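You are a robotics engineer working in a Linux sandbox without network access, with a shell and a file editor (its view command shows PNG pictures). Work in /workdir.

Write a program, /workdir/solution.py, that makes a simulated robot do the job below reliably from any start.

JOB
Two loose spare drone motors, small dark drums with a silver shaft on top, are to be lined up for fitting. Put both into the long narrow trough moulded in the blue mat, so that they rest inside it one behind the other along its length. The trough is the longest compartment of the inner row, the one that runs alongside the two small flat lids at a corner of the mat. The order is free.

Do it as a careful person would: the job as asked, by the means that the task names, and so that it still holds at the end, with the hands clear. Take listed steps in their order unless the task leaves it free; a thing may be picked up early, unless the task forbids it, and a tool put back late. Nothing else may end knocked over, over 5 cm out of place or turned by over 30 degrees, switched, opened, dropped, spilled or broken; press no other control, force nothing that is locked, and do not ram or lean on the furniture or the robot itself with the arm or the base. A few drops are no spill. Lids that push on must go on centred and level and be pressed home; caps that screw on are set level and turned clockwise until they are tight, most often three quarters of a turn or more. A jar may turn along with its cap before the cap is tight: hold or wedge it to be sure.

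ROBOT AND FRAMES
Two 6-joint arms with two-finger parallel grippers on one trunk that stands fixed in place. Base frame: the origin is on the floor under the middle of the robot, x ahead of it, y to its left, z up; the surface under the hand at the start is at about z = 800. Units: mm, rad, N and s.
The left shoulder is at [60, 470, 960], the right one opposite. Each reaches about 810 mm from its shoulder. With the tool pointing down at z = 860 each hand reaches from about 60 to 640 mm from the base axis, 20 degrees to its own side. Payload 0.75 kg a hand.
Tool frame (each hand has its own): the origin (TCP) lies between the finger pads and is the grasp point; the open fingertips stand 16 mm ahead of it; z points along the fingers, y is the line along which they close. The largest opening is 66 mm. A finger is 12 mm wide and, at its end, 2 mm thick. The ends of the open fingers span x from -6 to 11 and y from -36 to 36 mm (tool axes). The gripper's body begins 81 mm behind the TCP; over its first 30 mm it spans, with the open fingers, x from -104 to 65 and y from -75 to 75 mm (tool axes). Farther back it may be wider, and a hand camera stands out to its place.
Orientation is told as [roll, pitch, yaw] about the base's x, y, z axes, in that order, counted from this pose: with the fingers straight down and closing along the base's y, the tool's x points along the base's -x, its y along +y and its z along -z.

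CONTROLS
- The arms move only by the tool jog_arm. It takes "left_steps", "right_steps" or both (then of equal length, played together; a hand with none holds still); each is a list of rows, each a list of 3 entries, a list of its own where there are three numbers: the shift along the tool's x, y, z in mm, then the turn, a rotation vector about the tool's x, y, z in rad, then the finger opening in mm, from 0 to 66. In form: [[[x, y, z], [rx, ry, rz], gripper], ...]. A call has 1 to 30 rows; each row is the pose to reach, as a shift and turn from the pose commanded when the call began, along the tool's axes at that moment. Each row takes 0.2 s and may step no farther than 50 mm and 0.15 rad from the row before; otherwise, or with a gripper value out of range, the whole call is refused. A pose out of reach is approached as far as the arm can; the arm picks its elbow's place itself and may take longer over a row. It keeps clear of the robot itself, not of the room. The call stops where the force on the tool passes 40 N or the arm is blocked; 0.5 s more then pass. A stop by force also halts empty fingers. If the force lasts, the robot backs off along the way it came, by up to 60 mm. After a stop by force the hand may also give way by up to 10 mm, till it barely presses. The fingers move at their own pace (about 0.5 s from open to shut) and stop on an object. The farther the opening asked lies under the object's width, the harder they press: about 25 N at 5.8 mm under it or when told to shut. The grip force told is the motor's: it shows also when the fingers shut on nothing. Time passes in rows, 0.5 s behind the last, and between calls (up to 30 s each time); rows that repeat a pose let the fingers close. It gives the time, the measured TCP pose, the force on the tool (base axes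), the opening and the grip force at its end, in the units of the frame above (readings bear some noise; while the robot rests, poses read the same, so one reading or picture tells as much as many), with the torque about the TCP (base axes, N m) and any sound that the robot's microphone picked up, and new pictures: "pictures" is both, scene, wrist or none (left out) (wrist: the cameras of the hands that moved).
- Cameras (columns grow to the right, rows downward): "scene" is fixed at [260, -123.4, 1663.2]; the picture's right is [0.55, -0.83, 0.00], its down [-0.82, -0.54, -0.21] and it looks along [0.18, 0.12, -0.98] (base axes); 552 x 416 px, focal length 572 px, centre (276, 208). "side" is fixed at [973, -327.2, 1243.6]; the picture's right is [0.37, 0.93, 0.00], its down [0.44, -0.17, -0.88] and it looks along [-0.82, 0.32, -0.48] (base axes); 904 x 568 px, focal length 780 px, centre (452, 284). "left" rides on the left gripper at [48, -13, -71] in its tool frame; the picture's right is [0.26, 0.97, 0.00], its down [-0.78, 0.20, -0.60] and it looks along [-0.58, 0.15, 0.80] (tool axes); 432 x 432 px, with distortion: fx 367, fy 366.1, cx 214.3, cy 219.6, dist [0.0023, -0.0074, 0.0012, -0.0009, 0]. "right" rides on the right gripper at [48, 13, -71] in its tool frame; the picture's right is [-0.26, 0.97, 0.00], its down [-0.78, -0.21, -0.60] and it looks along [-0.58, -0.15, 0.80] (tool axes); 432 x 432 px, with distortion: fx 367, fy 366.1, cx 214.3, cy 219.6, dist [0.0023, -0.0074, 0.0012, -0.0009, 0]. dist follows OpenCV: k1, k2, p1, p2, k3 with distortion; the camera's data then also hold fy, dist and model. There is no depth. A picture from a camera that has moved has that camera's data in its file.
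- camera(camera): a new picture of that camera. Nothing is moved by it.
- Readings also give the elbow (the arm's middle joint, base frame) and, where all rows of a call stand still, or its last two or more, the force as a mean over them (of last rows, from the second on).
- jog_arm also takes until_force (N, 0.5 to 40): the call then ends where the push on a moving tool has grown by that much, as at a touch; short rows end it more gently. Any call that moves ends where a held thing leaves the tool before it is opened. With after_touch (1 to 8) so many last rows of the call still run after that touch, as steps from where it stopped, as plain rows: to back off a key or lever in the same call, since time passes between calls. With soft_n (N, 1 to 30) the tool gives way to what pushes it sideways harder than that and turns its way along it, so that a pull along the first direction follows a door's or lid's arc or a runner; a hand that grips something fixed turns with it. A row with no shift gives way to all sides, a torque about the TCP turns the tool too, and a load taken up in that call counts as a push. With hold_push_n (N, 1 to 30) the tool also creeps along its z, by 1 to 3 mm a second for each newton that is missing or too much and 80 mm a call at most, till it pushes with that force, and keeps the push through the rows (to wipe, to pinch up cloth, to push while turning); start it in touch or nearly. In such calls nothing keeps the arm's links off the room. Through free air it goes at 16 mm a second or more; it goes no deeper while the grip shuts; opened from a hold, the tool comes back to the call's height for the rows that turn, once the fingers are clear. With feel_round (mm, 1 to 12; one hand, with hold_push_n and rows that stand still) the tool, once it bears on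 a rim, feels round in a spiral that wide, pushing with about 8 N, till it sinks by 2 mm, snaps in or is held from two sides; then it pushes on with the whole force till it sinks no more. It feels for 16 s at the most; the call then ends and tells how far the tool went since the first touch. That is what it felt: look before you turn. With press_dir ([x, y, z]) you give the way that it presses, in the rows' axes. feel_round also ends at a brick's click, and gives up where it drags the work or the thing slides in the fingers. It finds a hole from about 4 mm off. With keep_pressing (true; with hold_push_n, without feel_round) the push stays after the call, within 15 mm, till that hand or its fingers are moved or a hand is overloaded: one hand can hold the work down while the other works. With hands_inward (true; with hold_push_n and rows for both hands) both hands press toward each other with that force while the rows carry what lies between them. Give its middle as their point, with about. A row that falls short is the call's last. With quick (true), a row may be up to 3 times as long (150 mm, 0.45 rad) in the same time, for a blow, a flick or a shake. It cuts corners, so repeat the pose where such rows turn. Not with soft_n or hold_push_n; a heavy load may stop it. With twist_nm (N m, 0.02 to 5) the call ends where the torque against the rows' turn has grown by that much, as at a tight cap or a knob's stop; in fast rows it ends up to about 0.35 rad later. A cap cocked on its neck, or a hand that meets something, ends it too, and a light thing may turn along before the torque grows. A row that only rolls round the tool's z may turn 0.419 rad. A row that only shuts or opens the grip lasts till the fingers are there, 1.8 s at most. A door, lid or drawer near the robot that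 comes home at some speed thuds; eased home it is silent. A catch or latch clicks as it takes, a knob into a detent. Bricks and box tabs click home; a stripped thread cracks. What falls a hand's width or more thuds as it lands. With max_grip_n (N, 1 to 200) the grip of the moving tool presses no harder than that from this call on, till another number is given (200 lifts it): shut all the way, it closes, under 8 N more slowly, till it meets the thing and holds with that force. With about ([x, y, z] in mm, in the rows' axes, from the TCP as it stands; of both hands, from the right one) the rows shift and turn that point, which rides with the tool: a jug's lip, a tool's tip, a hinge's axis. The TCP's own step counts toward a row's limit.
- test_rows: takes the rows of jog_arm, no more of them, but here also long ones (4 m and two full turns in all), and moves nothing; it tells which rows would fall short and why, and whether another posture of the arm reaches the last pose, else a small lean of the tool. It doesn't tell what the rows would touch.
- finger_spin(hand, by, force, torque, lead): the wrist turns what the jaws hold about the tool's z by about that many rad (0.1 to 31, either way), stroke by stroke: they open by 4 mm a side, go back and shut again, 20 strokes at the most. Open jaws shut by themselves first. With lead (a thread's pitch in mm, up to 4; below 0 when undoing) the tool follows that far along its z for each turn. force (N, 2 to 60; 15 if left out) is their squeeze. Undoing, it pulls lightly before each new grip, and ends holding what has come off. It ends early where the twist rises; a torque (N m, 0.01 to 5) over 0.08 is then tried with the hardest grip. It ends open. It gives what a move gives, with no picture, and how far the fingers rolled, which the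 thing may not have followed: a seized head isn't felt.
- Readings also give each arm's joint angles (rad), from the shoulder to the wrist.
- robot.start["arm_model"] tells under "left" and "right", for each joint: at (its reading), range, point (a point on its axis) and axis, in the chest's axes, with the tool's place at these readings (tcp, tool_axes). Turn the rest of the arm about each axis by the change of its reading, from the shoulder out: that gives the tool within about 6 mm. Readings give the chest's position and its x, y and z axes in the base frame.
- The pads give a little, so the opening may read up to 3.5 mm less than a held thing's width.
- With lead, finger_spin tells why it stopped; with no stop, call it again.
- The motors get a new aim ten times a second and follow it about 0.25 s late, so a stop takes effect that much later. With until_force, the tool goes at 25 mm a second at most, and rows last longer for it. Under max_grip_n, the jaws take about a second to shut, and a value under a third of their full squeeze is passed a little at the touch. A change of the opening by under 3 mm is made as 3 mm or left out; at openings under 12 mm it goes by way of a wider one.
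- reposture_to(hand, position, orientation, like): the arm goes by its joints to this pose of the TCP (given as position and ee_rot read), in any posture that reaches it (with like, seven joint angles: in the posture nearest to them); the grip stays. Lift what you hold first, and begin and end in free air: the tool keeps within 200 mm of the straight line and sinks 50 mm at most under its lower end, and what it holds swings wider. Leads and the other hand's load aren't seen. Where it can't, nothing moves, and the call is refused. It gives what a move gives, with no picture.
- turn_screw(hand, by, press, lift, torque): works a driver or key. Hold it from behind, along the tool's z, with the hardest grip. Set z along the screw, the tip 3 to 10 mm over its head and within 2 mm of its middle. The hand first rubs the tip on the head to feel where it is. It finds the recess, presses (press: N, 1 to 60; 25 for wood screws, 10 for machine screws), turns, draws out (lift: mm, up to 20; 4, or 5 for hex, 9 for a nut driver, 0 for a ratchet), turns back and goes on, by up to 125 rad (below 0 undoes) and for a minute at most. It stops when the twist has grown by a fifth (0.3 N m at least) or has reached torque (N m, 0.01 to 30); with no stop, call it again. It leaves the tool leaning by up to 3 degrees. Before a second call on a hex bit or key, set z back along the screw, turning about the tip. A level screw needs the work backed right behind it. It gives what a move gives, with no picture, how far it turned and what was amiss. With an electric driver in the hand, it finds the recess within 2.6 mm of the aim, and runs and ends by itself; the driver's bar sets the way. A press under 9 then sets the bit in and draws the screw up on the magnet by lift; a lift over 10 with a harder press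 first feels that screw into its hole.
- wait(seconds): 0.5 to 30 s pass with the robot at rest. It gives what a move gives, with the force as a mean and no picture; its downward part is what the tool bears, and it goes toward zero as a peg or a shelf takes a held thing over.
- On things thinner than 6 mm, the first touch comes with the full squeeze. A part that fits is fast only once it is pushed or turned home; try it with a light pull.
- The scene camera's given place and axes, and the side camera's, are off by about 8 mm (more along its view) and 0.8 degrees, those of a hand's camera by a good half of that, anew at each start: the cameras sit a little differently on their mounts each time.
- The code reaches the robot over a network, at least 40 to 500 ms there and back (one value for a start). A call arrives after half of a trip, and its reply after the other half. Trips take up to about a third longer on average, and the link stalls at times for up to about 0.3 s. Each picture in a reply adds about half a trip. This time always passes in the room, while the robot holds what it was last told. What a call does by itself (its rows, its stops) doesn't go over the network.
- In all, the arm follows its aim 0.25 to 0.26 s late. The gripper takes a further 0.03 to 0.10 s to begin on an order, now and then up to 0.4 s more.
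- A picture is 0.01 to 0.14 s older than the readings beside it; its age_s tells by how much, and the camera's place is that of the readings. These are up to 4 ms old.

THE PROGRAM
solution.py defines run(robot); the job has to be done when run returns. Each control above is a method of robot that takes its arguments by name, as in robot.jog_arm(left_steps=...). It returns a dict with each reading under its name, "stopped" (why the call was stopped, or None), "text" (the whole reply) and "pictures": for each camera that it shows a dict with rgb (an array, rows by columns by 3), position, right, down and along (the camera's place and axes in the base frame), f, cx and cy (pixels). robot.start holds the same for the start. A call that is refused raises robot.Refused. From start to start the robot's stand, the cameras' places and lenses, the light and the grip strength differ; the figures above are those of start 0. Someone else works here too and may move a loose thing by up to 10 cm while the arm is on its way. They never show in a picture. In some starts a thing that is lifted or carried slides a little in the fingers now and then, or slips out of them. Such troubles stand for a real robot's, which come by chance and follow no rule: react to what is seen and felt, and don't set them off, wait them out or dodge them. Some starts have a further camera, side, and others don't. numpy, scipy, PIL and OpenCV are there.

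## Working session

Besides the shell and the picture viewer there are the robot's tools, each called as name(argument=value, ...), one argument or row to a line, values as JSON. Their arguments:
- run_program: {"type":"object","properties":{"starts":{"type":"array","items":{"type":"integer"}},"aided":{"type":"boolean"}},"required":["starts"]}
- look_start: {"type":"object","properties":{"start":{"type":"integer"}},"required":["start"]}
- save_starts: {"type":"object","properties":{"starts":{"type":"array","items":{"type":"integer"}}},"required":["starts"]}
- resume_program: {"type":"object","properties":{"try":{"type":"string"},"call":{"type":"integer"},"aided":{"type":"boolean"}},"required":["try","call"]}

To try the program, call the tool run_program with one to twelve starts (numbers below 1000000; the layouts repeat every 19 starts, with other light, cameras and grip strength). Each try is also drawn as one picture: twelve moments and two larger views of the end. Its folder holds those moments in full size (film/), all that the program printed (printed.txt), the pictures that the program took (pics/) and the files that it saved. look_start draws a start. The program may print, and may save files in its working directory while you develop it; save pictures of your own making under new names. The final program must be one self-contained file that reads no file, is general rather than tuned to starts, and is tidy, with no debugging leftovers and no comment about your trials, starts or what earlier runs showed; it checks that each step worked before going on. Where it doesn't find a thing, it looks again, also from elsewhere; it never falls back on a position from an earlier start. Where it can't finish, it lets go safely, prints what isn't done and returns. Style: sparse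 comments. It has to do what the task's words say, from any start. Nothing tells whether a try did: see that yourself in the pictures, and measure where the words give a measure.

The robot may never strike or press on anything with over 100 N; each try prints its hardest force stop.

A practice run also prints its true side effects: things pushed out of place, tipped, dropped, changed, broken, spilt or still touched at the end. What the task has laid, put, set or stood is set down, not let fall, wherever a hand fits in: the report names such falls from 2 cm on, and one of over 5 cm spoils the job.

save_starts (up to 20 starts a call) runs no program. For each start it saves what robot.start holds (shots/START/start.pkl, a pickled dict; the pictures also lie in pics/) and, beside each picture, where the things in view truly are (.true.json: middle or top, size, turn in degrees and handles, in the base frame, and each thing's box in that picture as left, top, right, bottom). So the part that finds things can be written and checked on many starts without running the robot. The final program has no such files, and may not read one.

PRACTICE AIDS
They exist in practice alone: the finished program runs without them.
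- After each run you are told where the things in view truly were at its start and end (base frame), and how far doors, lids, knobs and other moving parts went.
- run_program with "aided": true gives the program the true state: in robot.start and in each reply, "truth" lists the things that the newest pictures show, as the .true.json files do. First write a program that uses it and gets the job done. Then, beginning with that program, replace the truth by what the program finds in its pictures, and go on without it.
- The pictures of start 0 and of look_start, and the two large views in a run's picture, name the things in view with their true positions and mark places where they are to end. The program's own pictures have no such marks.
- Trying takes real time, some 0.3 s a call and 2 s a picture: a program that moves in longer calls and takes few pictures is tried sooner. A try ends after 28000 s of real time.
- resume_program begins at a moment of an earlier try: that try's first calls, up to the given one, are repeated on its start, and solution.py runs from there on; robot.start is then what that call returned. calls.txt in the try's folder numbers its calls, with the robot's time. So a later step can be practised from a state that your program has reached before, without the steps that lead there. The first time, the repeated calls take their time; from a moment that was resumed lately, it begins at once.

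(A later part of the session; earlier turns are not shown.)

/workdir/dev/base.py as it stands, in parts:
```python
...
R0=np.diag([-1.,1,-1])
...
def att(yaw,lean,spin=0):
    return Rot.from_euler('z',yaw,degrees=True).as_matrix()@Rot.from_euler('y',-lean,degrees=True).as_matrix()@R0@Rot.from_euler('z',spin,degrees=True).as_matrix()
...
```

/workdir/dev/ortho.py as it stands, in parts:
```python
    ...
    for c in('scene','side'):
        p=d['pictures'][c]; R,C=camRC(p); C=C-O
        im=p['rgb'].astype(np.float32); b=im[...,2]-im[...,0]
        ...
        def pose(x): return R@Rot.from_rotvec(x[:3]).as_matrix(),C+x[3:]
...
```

View /workdir/m0.png

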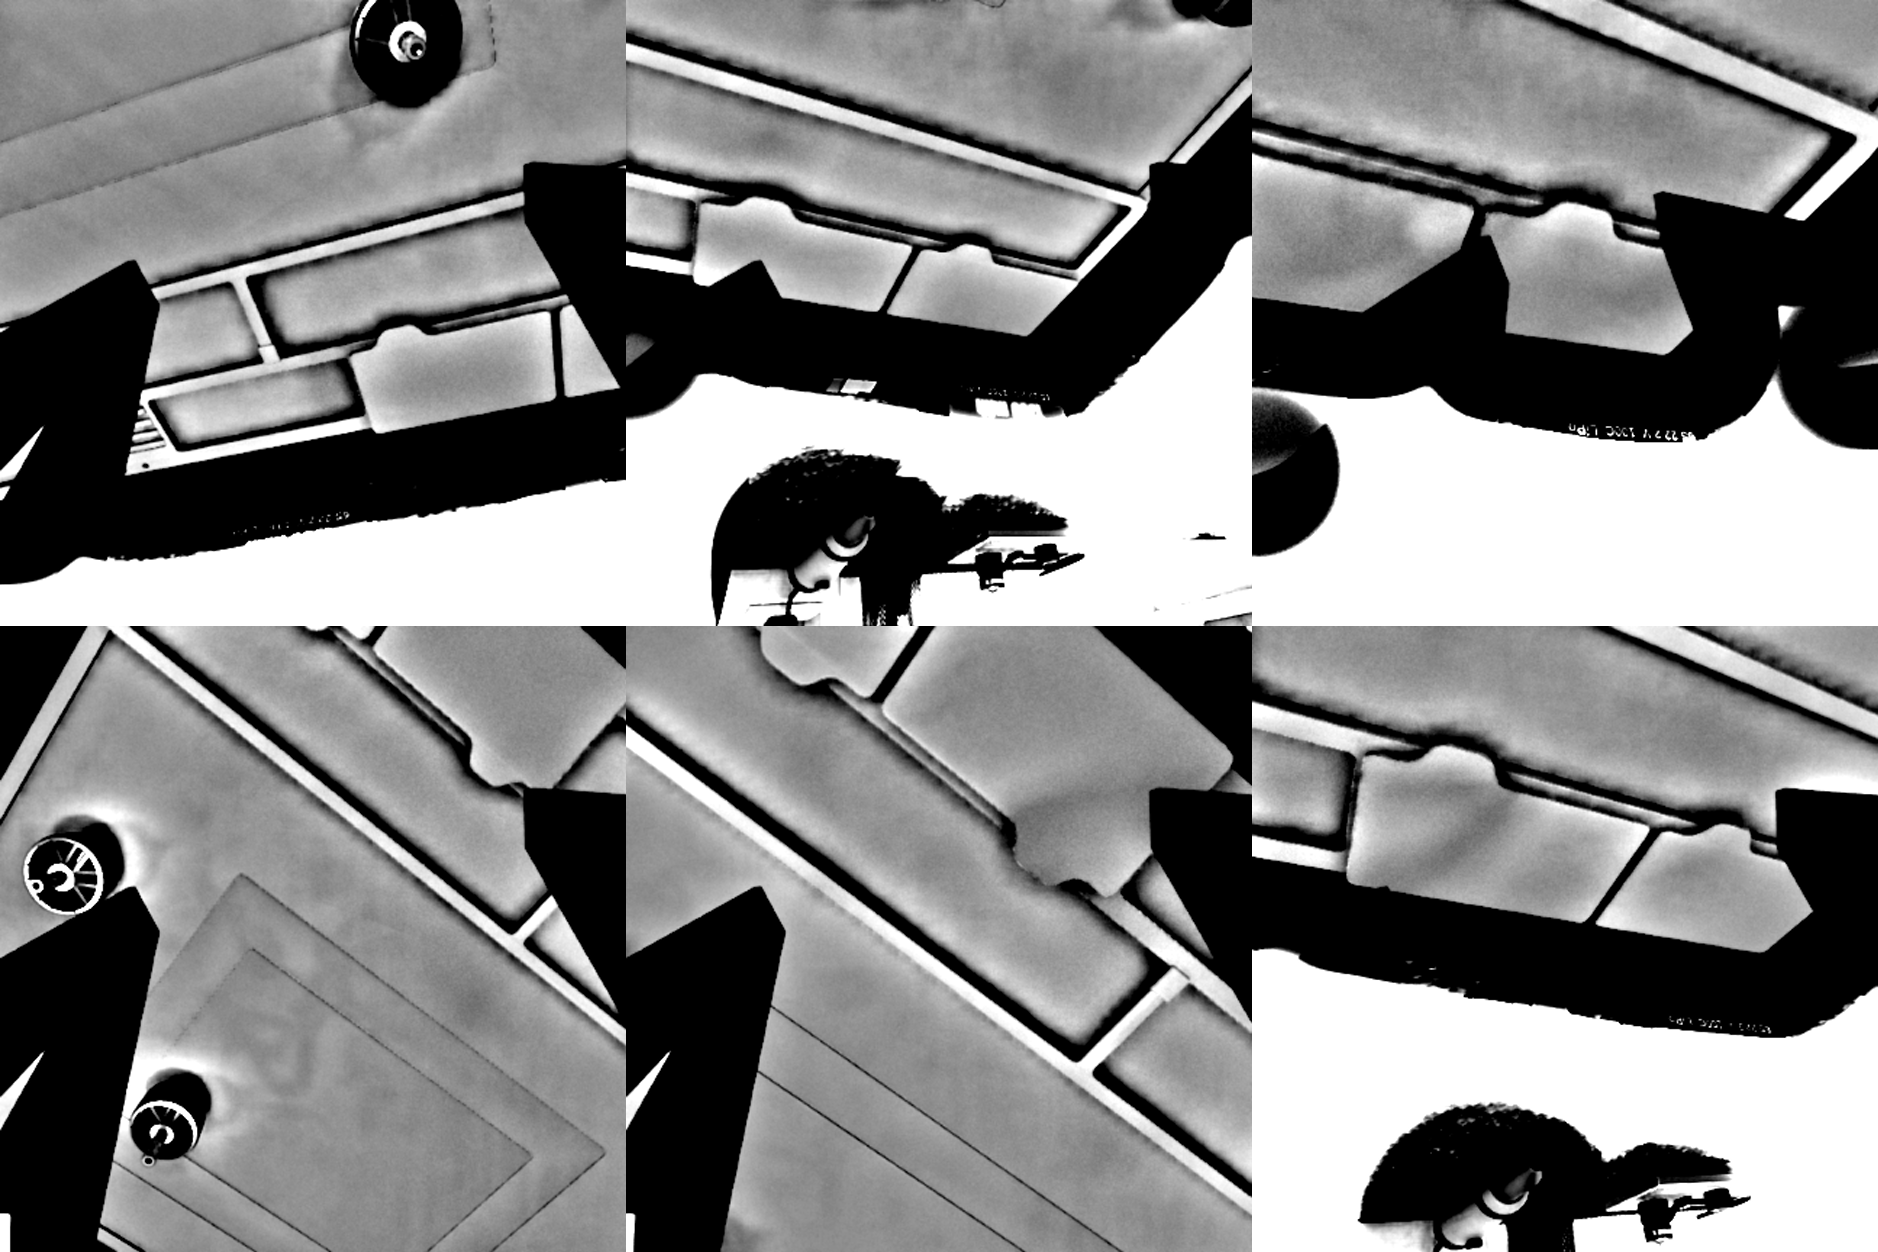

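```bash
cd /workdir; cat > dev/kin.py <<'E'
import numpy as np
from scipy.spatial.transform import Rotation as Rot
J=[0,1,3,4,5,6]
class Kin:
    def __init__(s,start,h):
        m=start['arm_model'][h]; A=np.array(start['chest axes']).T; o=np.array(start['chest position'])
        s.q0=np.array(m['at'])[J]; s.pt=np.array(m['point'])[J]@A.T+o; ax=np.array(m['axis'])[J]@A.T; s.ax=ax/np.linalg.norm(ax,axis=1)[:,None]
        s.p=A@m['tcp']+o; s.R=Rot.from_matrix(A@np.array(m['tool_axes']).T).as_matrix()
    def fk(s,q):
        R=np.eye(3);t=np.zeros(3);P=[];Ax=[]
        for k in range(6):
            P.append(R@s.pt[k]+t);Ax.append(R@s.ax[k])
            r=Rot.from_rotvec(s.ax[k]*(q[k]-s.q0[k])).as_matrix()
            t=t+R@(s.pt[k]-r@s.pt[k]);R=R@r
        p=R@s.p+t; Ax=np.array(Ax)
        return p,R@s.R,np.vstack([np.cross(Ax,p-np.array(P)).T,Ax.T])
    def ik(s,p,R,q):
        q=np.array(q,float)
        for _ in range(30):
            p1,R1,Jc=s.fk(q); e=np.r_[p-p1,Rot.from_matrix(R@R1.T).as_rotvec()]
            d=np.linalg.solve(Jc,e); q+=d*min(1,.3/abs(d).max()) if abs(d).max()>0 else 0
        return q
E
cat > dev/fr.py <<'E'
import sys; sys.path.insert(0,'dev')
from kin import *; from base import *
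L=pickle.load(open('runs/002_start0/log.pkl','rb'))
np.set_printoptions(precision=1,suppress=True,linewidth=200)
K=Kin(L[0],'right'); h='right'
# reconstruct commands
targets={'high':att(0,0),'mid':att(0,0),'mid2':att(0,0),'mid3':att(0,0),'lean':att(40,22),'overmotor':att(40,22),'overtrough':att(40,22),'up':att(40,22),'far':att(40,22,165)}
pc,Rc=pose(L[0],h); Rc=R0.copy(); qp=np.array(L[0][h+'_joint angles'])[J]; qcp=qp
sp=[att(40,22,90)]*2+[att(40,22,165)]*2
for i in range(2,len(L)):
    r=L[i]; p0,Ra=pose(L[i-1],h)
    T=targets.get(r['tag']) if r['tag']!='spin' else sp.pop(0)
    pc=pc+Rc@(Ra.T@np.array(r['d'],float))
    if T is not None: Rc=Rc@Ra.T@T
    q=np.array(r[h+'_joint angles'])[J]; p,R=pose(r,h)
    qm=K.ik(p,R,q); qc=K.ik(pc,Rc,q)
    Jc=K.fk(qm)[2]; tau=Jc.T@np.r_[np.array(r[h+'_ft_force'])/1000,r[h+'_wrist_torque']]
    print(i,r['tag'][:5].ljust(5),'fk',K.fk(q)[0]-p,'dqc',(qc-qcp)*1000,'lag',(qc-qm)*1000,'tau',np.array2string(tau,precision=2), p-pc)
    qcp=qc
E
python3 dev/fr.py
```

```text
2 high  fk [-0.  -0.3 -0.5] dqc [  44.6  231.7 -297.5    2.3   42.7   46.5] lag [  3.9   1.7   4.7   3.  -13.4   7.7] tau [-0.4   1.79  5.75 -0.25  3.44 -0.05] [ 0.4 -2.9  2.2]
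3 high  fk [-0.1 -0.5  0.3] dqc [ 4.4 10.6 -6.9  1.3  0.6  6.3] lag [  4.6   3.1   2.1   3.1 -15.   10.4] tau [-0.6   1.17  4.56 -0.37  3.29 -0.05] [-0.  -3.8  2.1]
4 mid   fk [-0.3 -0.2 -0.4] dqc [  16.6  170.4  -45.    -0.  -128.3   18.2] lag [  2.1   6.9  -4.6   3.  -14.9   2.6] tau [-0.49  0.49  3.44 -0.31  2.93 -0.08] [-1.7 -4.   2.1]
5 mid   fk [ 0.1 -0.1 -0.2] dqc [-2.1  0.1  1.2  0.  -4.1 -7.1] lag [  0.2   3.5   0.1   1.6 -17.7  -4.1] tau [ 0.39  1.63  4.71  0.01  3.37 -0.05] [-2.2 -2.7  1.8]
6 mid2  fk [ 0.  -0.1 -0. ] dqc [ -92.2  177.3 -214.8   -0.2   36.3  -97. ] lag [ -3.3   5.9 -14.2   4.7   4.6  -5. ] tau [0.03 2.53 6.47 0.1  4.53 0.03] [-2.3 -0.7 -1.1]
7 mid2  fk [ 0.2 -0.8 -0.8] dqc [-4.  -0.3 -7.6  1.8 18.  -1.2] lag [ -1.   -3.9   7.7   0.3 -13.    1.9] tau [0.48 2.67 6.48 0.13 4.56 0.05] [-1.1 -0.2  0.2]
8 mid3  fk [ 0.2 -0.1  0. ] dqc [-214.6 -271.1  480.8   -2.4 -214.8 -210.8] lag [ -1.3 -34.8  19.5  -1.5 -25.4   0.4] tau [ 0.22 -0.2  -5.08  0.14 -3.44  0.04] [ -1.7   0.2 -10.9]
9 mid3  fk [ 0.1 -0.5 -0.1] dqc [ -0.1 -33.   13.2  -3.9 -11.9  -0.6] lag [  0.6 -34.8  19.1  -4.4 -21.4   3.4] tau [-0.21 -0.7  -5.58  0.02 -3.63  0.05] [ -0.7   0.3 -11. ]
10 mid3  fk [-0.4 -0.3  0. ] dqc [-208.7 -108.4  176.6    5.4  -64.5 -210.8] lag [ -1.9 -34.8  16.6  -3.9 -19.1  -0.9] tau [ 0.5  -0.04 -4.86  0.15 -3.06  0.02] [ -0.8   1.4 -10.6]
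11 mid3  fk [ 0.5 -0.2  0.1] dqc [ 0.7 -1.3 -1.2 -8.1  2.4  2.1] lag [ -1.  -31.4  12.2 -10.9 -14.5   0.8] tau [ 0.34  0.4  -3.97  0.26 -2.78  0.07] [ -1.3   2.2 -10.3]
12 lean  fk [-0.5 -0.4 -0.5] dqc [ 476.   184.7 -238.9  -42.1 -317.3 -205.7] lag [  6.7   9.2  -7.   -6.3 -17.8   7.8] tau [-0.43  0.4   4.61  0.05  3.23  0.08] [-1.7 -5.4  1.1]
13 lean  fk [-0.   0.  -0.5] dqc [  2.1  37.6 -28.4  26.1   0.1  -7.6] lag [  3.   11.5 -10.    7.2 -13.6  -0.6] tau [-0.37  1.36  5.02 -0.22  2.97 -0.11] [-1.6 -5.2  1.9]
14 overm fk [-0.   0.2 -0.3] dqc [   9.4  -14.6  156.2    4.2 -137.7   11.8] lag [  5.8  -7.1  16.9  -5.2 -30.5   6. ] tau [ 0.26 -1.56 -3.18 -0.08 -1.37 -0.09] [ 1.1 -2.5 -0.4]
15 overm fk [-0.2 -0.1 -0.4] dqc [  2.3 -20.2  29.  -13.9 -17.3   8.4] lag [  6.7 -27.4  16.1  -7.2 -25.3   8.1] tau [-1.22 -0.13 -4.43 -0.26 -2.54  0.04] [  0.3  -3.5 -11.2]
16 overt fk [ 0.2 -0.1  0. ] dqc [ -98.6  157.9 -342.9   58.4  169.2 -133.1] lag [ -2.6  10.9 -16.4   6.6  -1.   -2.1] tau [ 0.71  1.29  5.36  0.06  3.33 -0.03] [-3.5 -1.9  0.4]
17 overt fk [-0.5  0.4 -0.2] dqc [ -7.9  44.  -40.    6.1  26.5  -3.3] lag [ -2.5  10.  -15.9   4.1  -0.6  -3.3] tau [0.18 1.21 5.43 0.08 3.51 0.07] [-3.5 -1.5  0.2]
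18 overt fk [-0.2  0.5  0.5] dqc [  0.1  32.6  27.3  -0.6 -59.9  -4. ] lag [ -1.8   8.6   1.4   2.5 -13.6  -4. ] tau [ 0.26 -3.55 -2.95  0.08 -0.8  -0.01] [-1.4 -0.   4.6]
19 overt fk [ 0.3 -0.7  0.5] dqc [  0.6  -1.6  18.   -1.8 -13.5  -0.6] lag [ -1.3   4.2   4.7   0.5 -12.6  -4.1] tau [-0.04 -1.5   0.34 -0.    0.61  0.03] [-0.8  0.4  3.2]
20 small fk [ 0.1 -0.1  0.7] dqc [ -2.3   5.7 -10.7   1.    5.1  -2.7] lag [-3.1  5.8 -8.8  1.6 -5.6 -6.3] tau [0.21 1.07 4.68 0.05 2.94 0.03] [-3.4 -0.4 -0.1]
21 small fk [ 0.5 -0.2  0.6] dqc [ -2.3   5.7 -10.9   1.    5.2  -2.7] lag [-3.6  6.1 -9.1  1.9 -5.5 -7. ] tau [0.55 1.4  5.48 0.1  3.37 0.04] [-3.6 -0.3  0. ]
22 small fk [-0.1 -0.5 -0.1] dqc [ 2.3 -5.7 10.9 -1.  -5.2  2.7] lag [ -1.2  -0.2   2.8   0.8 -11.3  -4.1] tau [-0.1  -1.64 -0.84 -0.03 -0.09  0.01] [-1.4 -0.2  0. ]
23 small fk [-0.1 -0.1  0.3] dqc [ 2.3 -5.6 10.7 -1.  -5.2  2.7] lag [  1.5  -6.7  12.3  -0.1 -18.3  -1. ] tau [-0.34 -2.78 -3.67 -0.02 -1.63  0.02] [ 0.1 -0.9 -1.1]
24 small fk [ 0.1 -0.5  0. ] dqc [ 3.1  4.2 -7.9 -1.7  3.7  4.2] lag [  4.4  -2.4   3.1  -1.8 -13.4   2.9] tau [-0.78 -0.53  1.25 -0.13  1.15  0.03] [-0.1 -2.9 -1.4]
25 small fk [ 0.  -0.4 -0.1] dqc [ 3.1  4.2 -8.  -1.7  3.7  4.1] lag [  5.4  -0.1   2.1  -3.1 -11.9   5.8] tau [-0.48  2.13  6.13 -0.1   3.64  0.02] [ 0.4 -3.1 -0.2]
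26 small fk [ 0.  -0.6  0. ] dqc [-3.1 -4.2  8.   1.7 -3.7 -4.1] lag [  2.1  -4.9  10.8  -1.3 -15.7   1.2] tau [-0.77 -1.09 -0.11 -0.15  0.22  0.02] [ 0.4 -0.9 -0.3]
27 small fk [ 0.2 -0.3  0.6] dqc [-3.1 -4.2  7.9  1.7 -3.7 -4.2] lag [ -0.8  -8.6  12.9   1.1 -17.   -4. ] tau [ 0.57 -2.56 -3.57  0.14 -1.69 -0.  ] [-0.5  0.2 -1.9]
28 small fk [ 0.3 -0.1  0.9] dqc [ 0.  -3.  -1.5 -0.1  4.5  0.2] lag [ -0.5 -12.4  12.4   0.5 -14.7  -2.3] tau [ 0.81 -1.75 -2.51  0.15 -1.41 -0.03] [-0.6 -0.  -4.2]
29 small fk [ 0.  -0.1  0.4] dqc [ 0.  -3.  -1.5 -0.1  4.5  0.2] lag [ -0.3 -14.5   8.4   0.2  -8.6  -1.7] tau [ 0.42 -0.73 -1.92  0.1  -1.46 -0.01] [-0.8 -0.3 -6.4]
30 small fk [ 0.2 -0.3  0.3] dqc [-0.   3.   1.5  0.1 -4.5 -0.2] lag [ -0.8 -11.4  10.1   0.7 -14.3  -2.7] tau [ 0.31 -0.65 -0.64  0.07 -0.34  0.01] [-1.1 -0.2 -4.4]
31 small fk [-0.2 -0.2 -0.8] dqc [-0.   3.   1.5  0.1 -4.5 -0.2] lag [ -0.7  -7.9   6.1   2.7 -15.7  -4.9] tau [-0.17 -1.72 -3.46 -0.03 -1.76  0.01] [-1.7 -1.1 -3.8]
32 overt fk [-0.1  0.2 -0. ] dqc [  74.    96.7 -229.   -39.2  117.4   93.6] lag [  3.7   5.1 -15.8   1.3   3.    4.6] tau [-0.4   1.33  5.68  0.05  4.07  0.06] [-0.7 -3.9 -2.3]
33 overt fk [ 0.  -0.2 -0.2] dqc [  4.   15.8 -26.    1.1  20.2   7.4] lag [  4.4   4.1 -11.6  -1.3   2.   11.5] tau [-0.64  2.58  6.37 -0.27  4.28 -0.12] [-0.  -3.4 -1.5]
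34 up    fk [ 0.1 -0.1  0.3] dqc [ -24.5 -562.9  594.8    9.5  -29.9  -24. ] lag [ -2.9 -26.    9.6   0.1 -14.2   1. ] tau [ 0.48  0.43 -4.75  0.1  -3.71 -0.03] [ -1.    1.  -10.7]
35 up    fk [-0.   0.1 -0.2] dqc [ -9.6 -27.3  13.    2.7 -10.7 -13.4] lag [ -6.1 -28.1   9.4   3.9 -22.9  -5.4] tau [ 0.24  0.06 -5.12  0.19 -3.23  0.06] [ -2.8   0.9 -12.5]
36 spin  fk [-0.3  0.3 -0.5] dqc [  -3.3   -2.1   -0.3    4.9   -9.4 1563.6] lag [ -1.6 -28.5   7.7   1.1 -15.7   2.1] tau [ 0.18  1.74 -1.09  0.04 -1.35 -0.02] [ -0.9   0.1 -12.8]
37 spin  fk [-0.2  0.1  0.2] dqc [ 4.7 -0.4 -1.9 -3.4  7.2  8. ] lag [  3.4 -27.5   4.4  -2.5  -6.4   5.2] tau [ 0.13  0.82 -2.67  0.12 -2.09  0.02] [  1.   -0.9 -12.8]
38 spin  fk [-0.6 -0.1 -0.5] dqc [   5.1    0.8   -3.    -4.3    8.4 1312.5] lag [  1.5 -26.4   5.8   1.4 -16.   -0.1] tau [ 0.13  2.9   1.75 -0.06  0.15 -0.07] [ -0.3  -1.5 -12.4]
39 spin  fk [-0.1 -0.6  0. ] dqc [-2.   1.2  1.4  4.2 -9.6 -5.5] lag [ -0.5 -24.5   8.   -2.4 -17.7   4.9] tau [ 0.43  0.74 -2.08  0.04 -1.37 -0.04] [ -1.1  -0.1 -10.8]
40 far   fk [-0.2 -0.5 -0.5] dqc [  11.7  276.5 -305.   -11.    30.9   22.1] lag [  3.1   1.    4.2  -1.3 -17.1   6.3] tau [-0.67  1.96  5.72 -0.09  3.39  0.03] [-0.5 -2.6  0.8]
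41 far   fk [-0.3  0.1 -0.6] dqc [ 4.1 25.6 -1.7  1.5 -1.7  1.7] lag [  3.2   4.1   0.9   1.3 -14.8   2.9] tau [-0.79  0.07  3.15 -0.16  2.63  0.03] [-0.5 -3.1  1.6]
42 far   fk [-0.2  0.5  0.3] dqc [-58.8 139.4 -72.8  32.8 -63.5 -77.8] lag [ -3.    5.2  -6.3   0.  -13.4  -3.5] tau [0.16 0.96 5.24 0.04 3.83 0.04] [-4.2 -0.8 -0.2]
43 far   fk [-0.6 -0.2 -0.7] dqc [-6.4 -1.  -2.7 -2.3 -1.2 -5.7] lag [ -1.6  -0.1   1.7   0.  -16.1  -1.1] tau [ 0.66  0.33  2.7   0.08  2.16 -0.02] [-2.6 -0.7 -0.7]
44 far   fk [ 0.5 -0.6  0.3] dqc [  99.5 -195.   351.7  -55.  -157.   132.1] lag [  3.  -30.4  12.7  -5.3 -22.6   7.8] tau [-0.37  0.07 -5.01 -0.09 -2.96  0.02] [ -1.5  -2.8 -13.8]
45 far   fk [-0.4 -0.1  0.4] dqc [  4.8 -32.4  11.2  -2.9  -4.6   7. ] lag [  1.9 -31.6  16.3  -0.4 -24.6   2.2] tau [-0.15  0.59 -4.03 -0.01 -2.87  0.02] [ -0.7  -2.1 -13.4]
```

```bash
cd /workdir; cat > dev/vis.py <<'E'
import numpy as np, cv2
from scipy.spatial.transform import Rotation as Rot

# axis the edge is square to, its place, its height, the side of its bright top, outline?, stretches
EDGES = [
    (0, 66.5, 6, 1, 0, [(-160, 214)]),
    (0, 70.8, 6, -1, 0, [(52, 214), (-47, 41), (-138, -57), (-172, -147)]),
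    (0, 107.0, 6, 1, 0, [(52, 72), (108, 154), (186, 214)]),
    (0, 108.5, 6, 1, 0, [(-47, 41), (-138, -57), (-172, -147)]),
    (0, 114.0, 6, -1, 0, [(-8, 70), (-172, -41)]),
    (0, 145.0, 6, 1, 0, [(-8, 70), (-172, -41)]),
    (0, 111.5, 8, 1, 0, [(110, 144), (185, 219)]),
    (0, 104.0, 8, 1, 0, [(91, 100), (166, 175)]),
    (0, -143.0, 3.5, -1, 0, [(-170, 212)]),
    (1, 218.0, 6, 1, 0, [(74, 104)]),
    (1, 218.0, 3.5, 1, 0, [(-138, 60)]),
    (1, 48.7, 6, -1, 0, [(74, 99)]),
    (1, 44.0, 6, 1, 0, [(74, 99)]),
    (1, -50.3, 6, -1, 0, [(74, 105)]),
    (1, -54.0, 6, 1, 0, [(74, 105)]),
    (1, -140.7, 6, -1, 0, [(74, 105)]),
    (1, -144.3, 6, 1, 0, [(74, 105)]),
    (1, -175.0, 6, -1, 0, [(-138, 58), (74, 105), (117, 142)]),
    (1, -180.0, 6, 1, 0, [(-138, 65)]),
    (1, 151.0, 8, 1, 0, [(115, 150)]),
    (1, 147.0, 8, -1, 0, [(115, 150)]),
    (1, 74.7, 8, 1, 0, [(116, 143)]),
    (1, -10.3, 6, -1, 0, [(117, 142)]),
    (1, -37.7, 6, 1, 0, [(117, 142)]),
    (0, 152.5, 6, -1, 1, [(-215, 70)]),
    (0, 153.5, 8, -1, 1, [(78, 144), (154, 219)]),
    (0, -152.5, 3.5, 1, 1, [(-170, 215)]),
    (1, 225.0, 3.5, -1, 1, [(-143, 60)]),
    (1, 225.0, 6, -1, 1, [(70, 108)]),
    (1, 223.0, 8, -1, 1, [(116, 150)]),
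    (1, -225.0, 6, 1, 1, [(-143, 143)]),
]

def edge_points(edges=EDGES,step=2.0):
    P,N,O,I=[],[],[],[]
    for i,(axis,at,z,side,outline,spans) in enumerate(edges):
        for a,b in spans:
            for t in np.arange(a,b+.1,step):
                P.append([at,t,z] if axis==0 else [t,at,z]); N.append(np.eye(3)[axis]*side); O.append(bool(outline)); I.append(i)
    return np.array(P,float),np.array(N),np.array(O),np.array(I)

def rot(v): return Rot.from_rotvec(v).as_matrix()
def sample(im,uv):
    uv=np.asarray(uv,np.float32); sh=uv.shape[:-1]
    uv=uv.reshape(-1,sh[-1],2) if uv.ndim>2 else uv[None]
    return cv2.remap(im,uv,None,cv2.INTER_LINEAR,borderValue=0).reshape(sh+im.shape[2:])

class View:
    def __init__(s,pic):
        s.f=np.array([pic['f'],pic.get('fy',pic['f'])],float); s.c=np.array([pic['cx'],pic['cy']],float)
        rgb=np.ascontiguousarray(pic['rgb'])
        if pic.get('dist') is not None:
            K=np.array([[s.f[0],0,s.c[0]],[0,s.f[1],s.c[1]],[0,0,1]])
            mx,my=cv2.initUndistortRectifyMap(K,np.asarray(pic['dist'],float),None,K,rgb.shape[1::-1],cv2.CV_32FC1)
            rgb=cv2.remap(rgb,mx,my,cv2.INTER_LINEAR,borderMode=cv2.BORDER_REPLICATE)
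        s.rgb=rgb
        s.R=Rot.from_matrix(np.array([pic['right'],pic['down'],pic['along']],float).T).as_matrix()
        s.C=np.array(pic['position'],float)
        im=cv2.GaussianBlur(rgb.astype(np.float32),(0,0),0.8)
        s.light=np.log(im[...,1]+im[...,2]+20)
        s.tint=im[...,2]-im[...,0]
        s.blue=((s.tint>35)&(s.tint>0.35*im[...,2])&(im[...,1]>0.45*im[...,2])).astype(np.float32)
        s.size=np.array(rgb.shape[1::-1])
    def project(s,X,R=None,C=None):
        Y=(X-(s.C if C is None else C))@(s.R if R is None else R)
        return Y[...,:2]/np.maximum(Y[...,2:],1e-3)*s.f+s.c
    def ray(s,uv):
        uv=np.asarray(uv,float)
        return np.concatenate([(uv-s.c)/s.f,np.ones(uv.shape[:-1]+(1,))],-1)@s.R.T
    def on_plane(s,uv,z):
        d=s.ray(uv); return s.C+d*((z-s.C[2])/d[...,2:])
    def inside(s,uv,m=3): return ((uv>m)&(uv<s.size-1-m)).all(-1)

def moved(R,C,pivot,x):
    r=rot(x[:3]); return r@R,pivot+r@(C-pivot)+x[3:]

def visible(v,model,spacing=4.0,margin=3):
    P,N,O,I=model; P=P.copy()
    P[O&(((v.C-P)*N).sum(1)<0),2]=0.3
    uv=v.project(P); T=np.cross(N,[0,0,1])
    t=v.project(P+T)-uv; L=np.linalg.norm(t,axis=1)+1e-9
    n=np.stack([t[:,1],-t[:,0]],1)/L[:,None]
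    w=((v.project(P+N)-uv)*n).sum(1); n*=np.sign(w)[:,None]
    acc=np.floor(np.cumsum(np.minimum(L*2/spacing,1)))
    k=v.inside(uv,margin)&(np.diff(acc,prepend=-1)>0)&(((P-v.C)@v.R[:,2])>10)
    return P[k],uv[k],n[k],O[k],I[k],abs(w[k])

def jac(v,P,pivot):
    uv=v.project(P); out=[]
    for e in np.diag([1e-4]*3+[1e-2]*3):
        out.append((v.project(P,*moved(v.R,v.C,pivot,e))-uv)/e.max())
    return np.stack(out,-1)

def edge_maps(v):
    inner=cv2.erode(v.blue,np.ones((5,5)))>0
    maps=[]
    for im,ok,floor in ((v.light,inner,0.012),(cv2.GaussianBlur(v.blue,(0,0),1.2),True,0.1)):
        gx=cv2.Sobel(im,-1,1,0)/8; gy=cv2.Sobel(im,-1,0,1)/8
        g=np.hypot(gx,gy)
        if ok is not True and inner.any(): floor=max(floor*.6,3*np.median(g[inner]))
        e=(cv2.Canny((gx*1e4).astype(np.int16),(gy*1e4).astype(np.int16),floor*.7e4,floor*1.2e4,L2gradient=True)>0)&ok
        for a in np.arange(16)*np.pi/8:
            m=e&(gx*np.cos(a)+gy*np.sin(a)>g*0.92)
            maps.append(cv2.distanceTransform((~m).astype(np.uint8),cv2.DIST_L2,3))
    return np.minimum(np.array(maps),100)

def search(v,model,pivot,sigma,rng,n=4000,keep=5):
    maps=edge_maps(v)
    P,uv,nn,O,I,w=visible(v,model,9,-40)
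    if len(P)<15: return []
    k=rng.permutation(len(P))[:260]; P,uv,nn,O=P[k],uv[k],nn[k],O[k]
    ch=np.round(np.arctan2(nn[:,1],nn[:,0])/(np.pi/8)).astype(int)%16+16*O
    Jc=jac(v,P,pivot).astype(np.float32)
    Jn=np.einsum('pi,pij->pj',nn,Jc)*sigma
    H=Jn.T@Jn/len(P); lam,V=np.linalg.eigh(H)
    def score(Z,tol):
        q=uv.astype(np.float32)+((Z*sigma).astype(np.float32)@Jc.reshape(-1,6).T).reshape(len(Z),-1,2)
        q=np.rint(q).astype(np.int32); ok=((q>=0)&(q<v.size)).all(-1); q=np.clip(q,0,v.size-1)
        d=maps[ch,q[...,1],q[...,0]]
        return (ok/(1+(d/tol)**2)).mean(1)-0.004*(Z**2).sum(1)
    Z=rng.standard_normal((n,6)); Z[0]=0
    for tol in (8,6,4.5,3.3,2.5,2,1.5):
        S=score(Z,tol); order=np.argsort(-S)[:n//6]; elite=[]
        Y=Z[order]@V*np.sqrt(lam); free=np.ones(len(order),bool)
        while free.any() and len(elite)<40:
            j=np.argmax(free); elite.append(order[j]); free&=np.linalg.norm(Y-Y[j],axis=1)>tol*0.6
        E=Z[elite]
        Z=np.repeat(E,n//80,0); Z=np.vstack([E,Z+rng.standard_normal(Z.shape)*np.minimum(0.5,0.35*tol/np.sqrt(lam+1e-9))@V.T])
    return E[:keep]*sigma

def match(v,model,reach,hide=None):
    P,uv,n,O,I,w=visible(v,model)
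    o=np.arange(-reach-3,reach+3.01,.5)
    if not len(P): return P,uv,n,O,I,np.zeros(0,bool),np.zeros(0)
    q=uv[:,None]+o[None,:,None]*n[:,None]
    L=np.where(O[:,None],sample(v.tint,q)/250,sample(v.light,q)); B=sample(v.blue,q); ins=v.inside(q,0)
    g=(L[:,7:-5]-L[:,5:-7]); fit=(B[:,12:]>.5)&((B[:,:-12]>.5)!=O[:,None])&ins[:,12:]&ins[:,:-12]
    o=o[6:-6]; g=g*fit
    k=np.clip((g*(1-.4*(o/reach)**2)).argmax(1),1,len(o)-2); r=np.arange(len(k))
    a,b,c=g[r,k-1],g[r,k],g[r,k+1]
    ok=(b>np.where(O,.04,.008))&(b>=a-1e-3)&(b>=c-1e-3)
    off=o[k]+.5*np.clip(.5*(a-c)/np.minimum(a-2*b+c,-1e-6),-1,1)
    seen=(B[:,-1]>.5)&((B[:,0]>.5)|O)
    if hide is not None:
        h=sample(hide,uv)<.5; ok&=h; seen&=h
    return P,uv+off[:,None]*n,n,O,I,ok,seen

def refine(v,model,pivot,sigma,x,reaches=(5,3,2.5,2),hide=None):
    R,C=v.R,v.C; x=np.array(x,float)
    for reach in reaches:
        v.R,v.C=moved(R,C,pivot,x)
        P,tg,n,O,I,ok,seen=match(v,model,reach,hide)
        for _ in range(3):
            v.R,v.C=moved(R,C,pivot,x)
            r=((tg-v.project(P))*n).sum(1); Jn=np.einsum('pi,pij->pj',n,jac(v,P,pivot+x[3:]))
            W=ok/(1+(r/(reach/3))**2)*0.3
            H=Jn.T@(Jn*W[:,None])+np.diag(sigma**-2.)
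            x+=np.linalg.solve(H,Jn.T@(W*r)-x/sigma**2)
    good=ok&(abs(r)<1.2)
    v.R,v.C=R,C
    return x,good.sum(),good.sum()/max(1,(seen|good).sum()),np.linalg.inv(H)

def locate(v,model,pivot,sigma,rng,hide=None):
    best=None
    for x in [np.zeros(6)]+list(search(v,model,pivot,sigma,rng)):
        out=refine(v,model,pivot,sigma,x,hide=hide)
        sc=out[1]*out[2]**.5-((out[0]/sigma)**2).sum()
        if best is None or sc>best[0]: best=(sc,out)
    v.R,v.C=moved(v.R,v.C,pivot,best[1][0])
    return best[1]

def draw(v,model,scale=2):
    im=cv2.resize(v.rgb,None,fx=scale,fy=scale,interpolation=cv2.INTER_CUBIC)
    P,tg,n,O,I,ok,seen=match(v,model,2)
    for p,o in zip(v.project(P),ok):
        cv2.circle(im,tuple(np.int32(((p+.5)*scale-.5)*8)),8,(255,255,0) if o else (255,0,0),-1,cv2.LINE_AA,3)
    return im
def tile(ims,cols,name):
    h=max(i.shape[0] for i in ims);w=max(i.shape[1] for i in ims)
    W=np.zeros((h*((len(ims)+cols-1)//cols),w*cols,3),np.uint8)
    for k,i in enumerate(ims): W[k//cols*h:k//cols*h+i.shape[0],k%cols*w:k%cols*w+i.shape[1]]=i
    cv2.imwrite(name,W[...,::-1])
E
cat > dev/t1.py <<'E'
import sys,time; sys.path.insert(0,'dev')
from vis import *; from base import *
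np.set_printoptions(precision=1,suppress=True,linewidth=200)
L=pickle.load(open('runs/002_start0/log.pkl','rb'))
M=edge_points(); rng=np.random.default_rng(0); O=np.array([447.5,-225,800]); ims=[]; V=[]
for r in L[1:]:
    if 'right' not in (r.get('pictures') or {}): continue
    v=View(r['pictures']['right']); v.C=v.C-O; p,R=pose(r,'right'); t=time.time()
    x,n,fr,cov=locate(v,M,p-O,np.array([.04]*3+[7]*3),rng)
    print(r['tag'].ljust(10),np.degrees(x[:3]),x[3:],n,round(fr,2),'sd',np.degrees(np.sqrt(np.diag(cov))[:3]),np.sqrt(np.diag(cov))[3:],round(time.time()-t,2))
    ims.append(draw(v,M,1)); V.append(v)
tile(ims,4,'m0.png')
E
python3 dev/t1.py
```

```text
high       [-1.4  4.1 -2.3] [ 6.1 -8.7 -6.9] 397 0.91 sd [0.3 0.4 0.2] [0.9 1.4 1.9] 0.45
mid        [-1.6  4.6 -2.6] [ 5.8 -9.1 -4.1] 370 0.86 sd [0.3 0.3 0.3] [0.5 1.4 1.5] 0.31
mid2       [-1.6  3.7 -2.5] [ 4.6 -9.4 -8.9] 321 0.77 sd [0.3 0.3 0.2] [0.3 0.7 0.8] 0.32
mid3       [-0.1  4.6 -2.8] [ 3.6 -7.9 -4.6] 396 0.86 sd [0.3 0.6 0.2] [0.4 0.7 1.7] 0.32
mid3       [ 0.4  4.  -3.2] [ 3.  -5.4 -5.6] 360 0.76 sd [0.2 0.2 0.1] [0.3 0.4 0.6] 0.31
lean       [-0.6  3.7 -2.9] [ 10.9  -7.7 -11.1] 310 0.77 sd [0.3 0.2 0.2] [0.3 1.  0.6] 0.29
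overmotor  [-0.6  3.8 -3.2] [11.2 -7.7 -9.7] 266 0.81 sd [0.3 0.2 0.4] [0.8 1.3 1. ] 0.28
overtrough [-0.6  3.5 -2.6] [  9.4  -7.9 -10.6] 155 0.57 sd [0.4 0.4 0.3] [0.3 0.6 0.6] 0.3
overtrough [-0.7  3.5 -2.7] [  9.8  -8.4 -10.2] 119 0.55 sd [0.3 0.4 0.3] [0.2 0.3 0.5] 0.29
overtrough [-0.1  4.4 -2.1] [ 10.   -9.3 -10.1] 131 0.67 sd [0.3 0.2 0.3] [0.2 0.4 0.3] 0.27
up         [-0.6  3.7 -2.7] [ 9.7 -6.6 -9.5] 411 0.81 sd [0.3 0.2 0.2] [0.5 1.  0.7] 0.31
spin       [-0.4  4.4 -2.6] [  4.6  -8.1 -13. ] 577 0.86 sd [0.2 0.2 0.1] [0.5 0.6 0.7] 0.31
spin       [ 0.8  3.3 -2.2] [ -1.1  -4.6 -11.7] 188 0.74 sd [0.2 0.3 0.2] [0.9 0.7 0.4] 0.3
far        [ 0.5  3.5 -2.3] [ -0.1  -5.4 -11.6] 266 0.73 sd [0.7 0.2 0.1] [0.5 1.7 0.4] 0.31
far        [-0.   2.2 -2. ] [ -2.   -5.6 -13.5] 279 0.77 sd [0.4 0.6 0.1] [0.6 0.4 0.3] 0.37
far        [ 0.5  3.8 -2.7] [-5.3  3.  13.8] 58 0.49 sd [0.9 1.6 0.4] [3.5 2.6 3.1] 0.23
```

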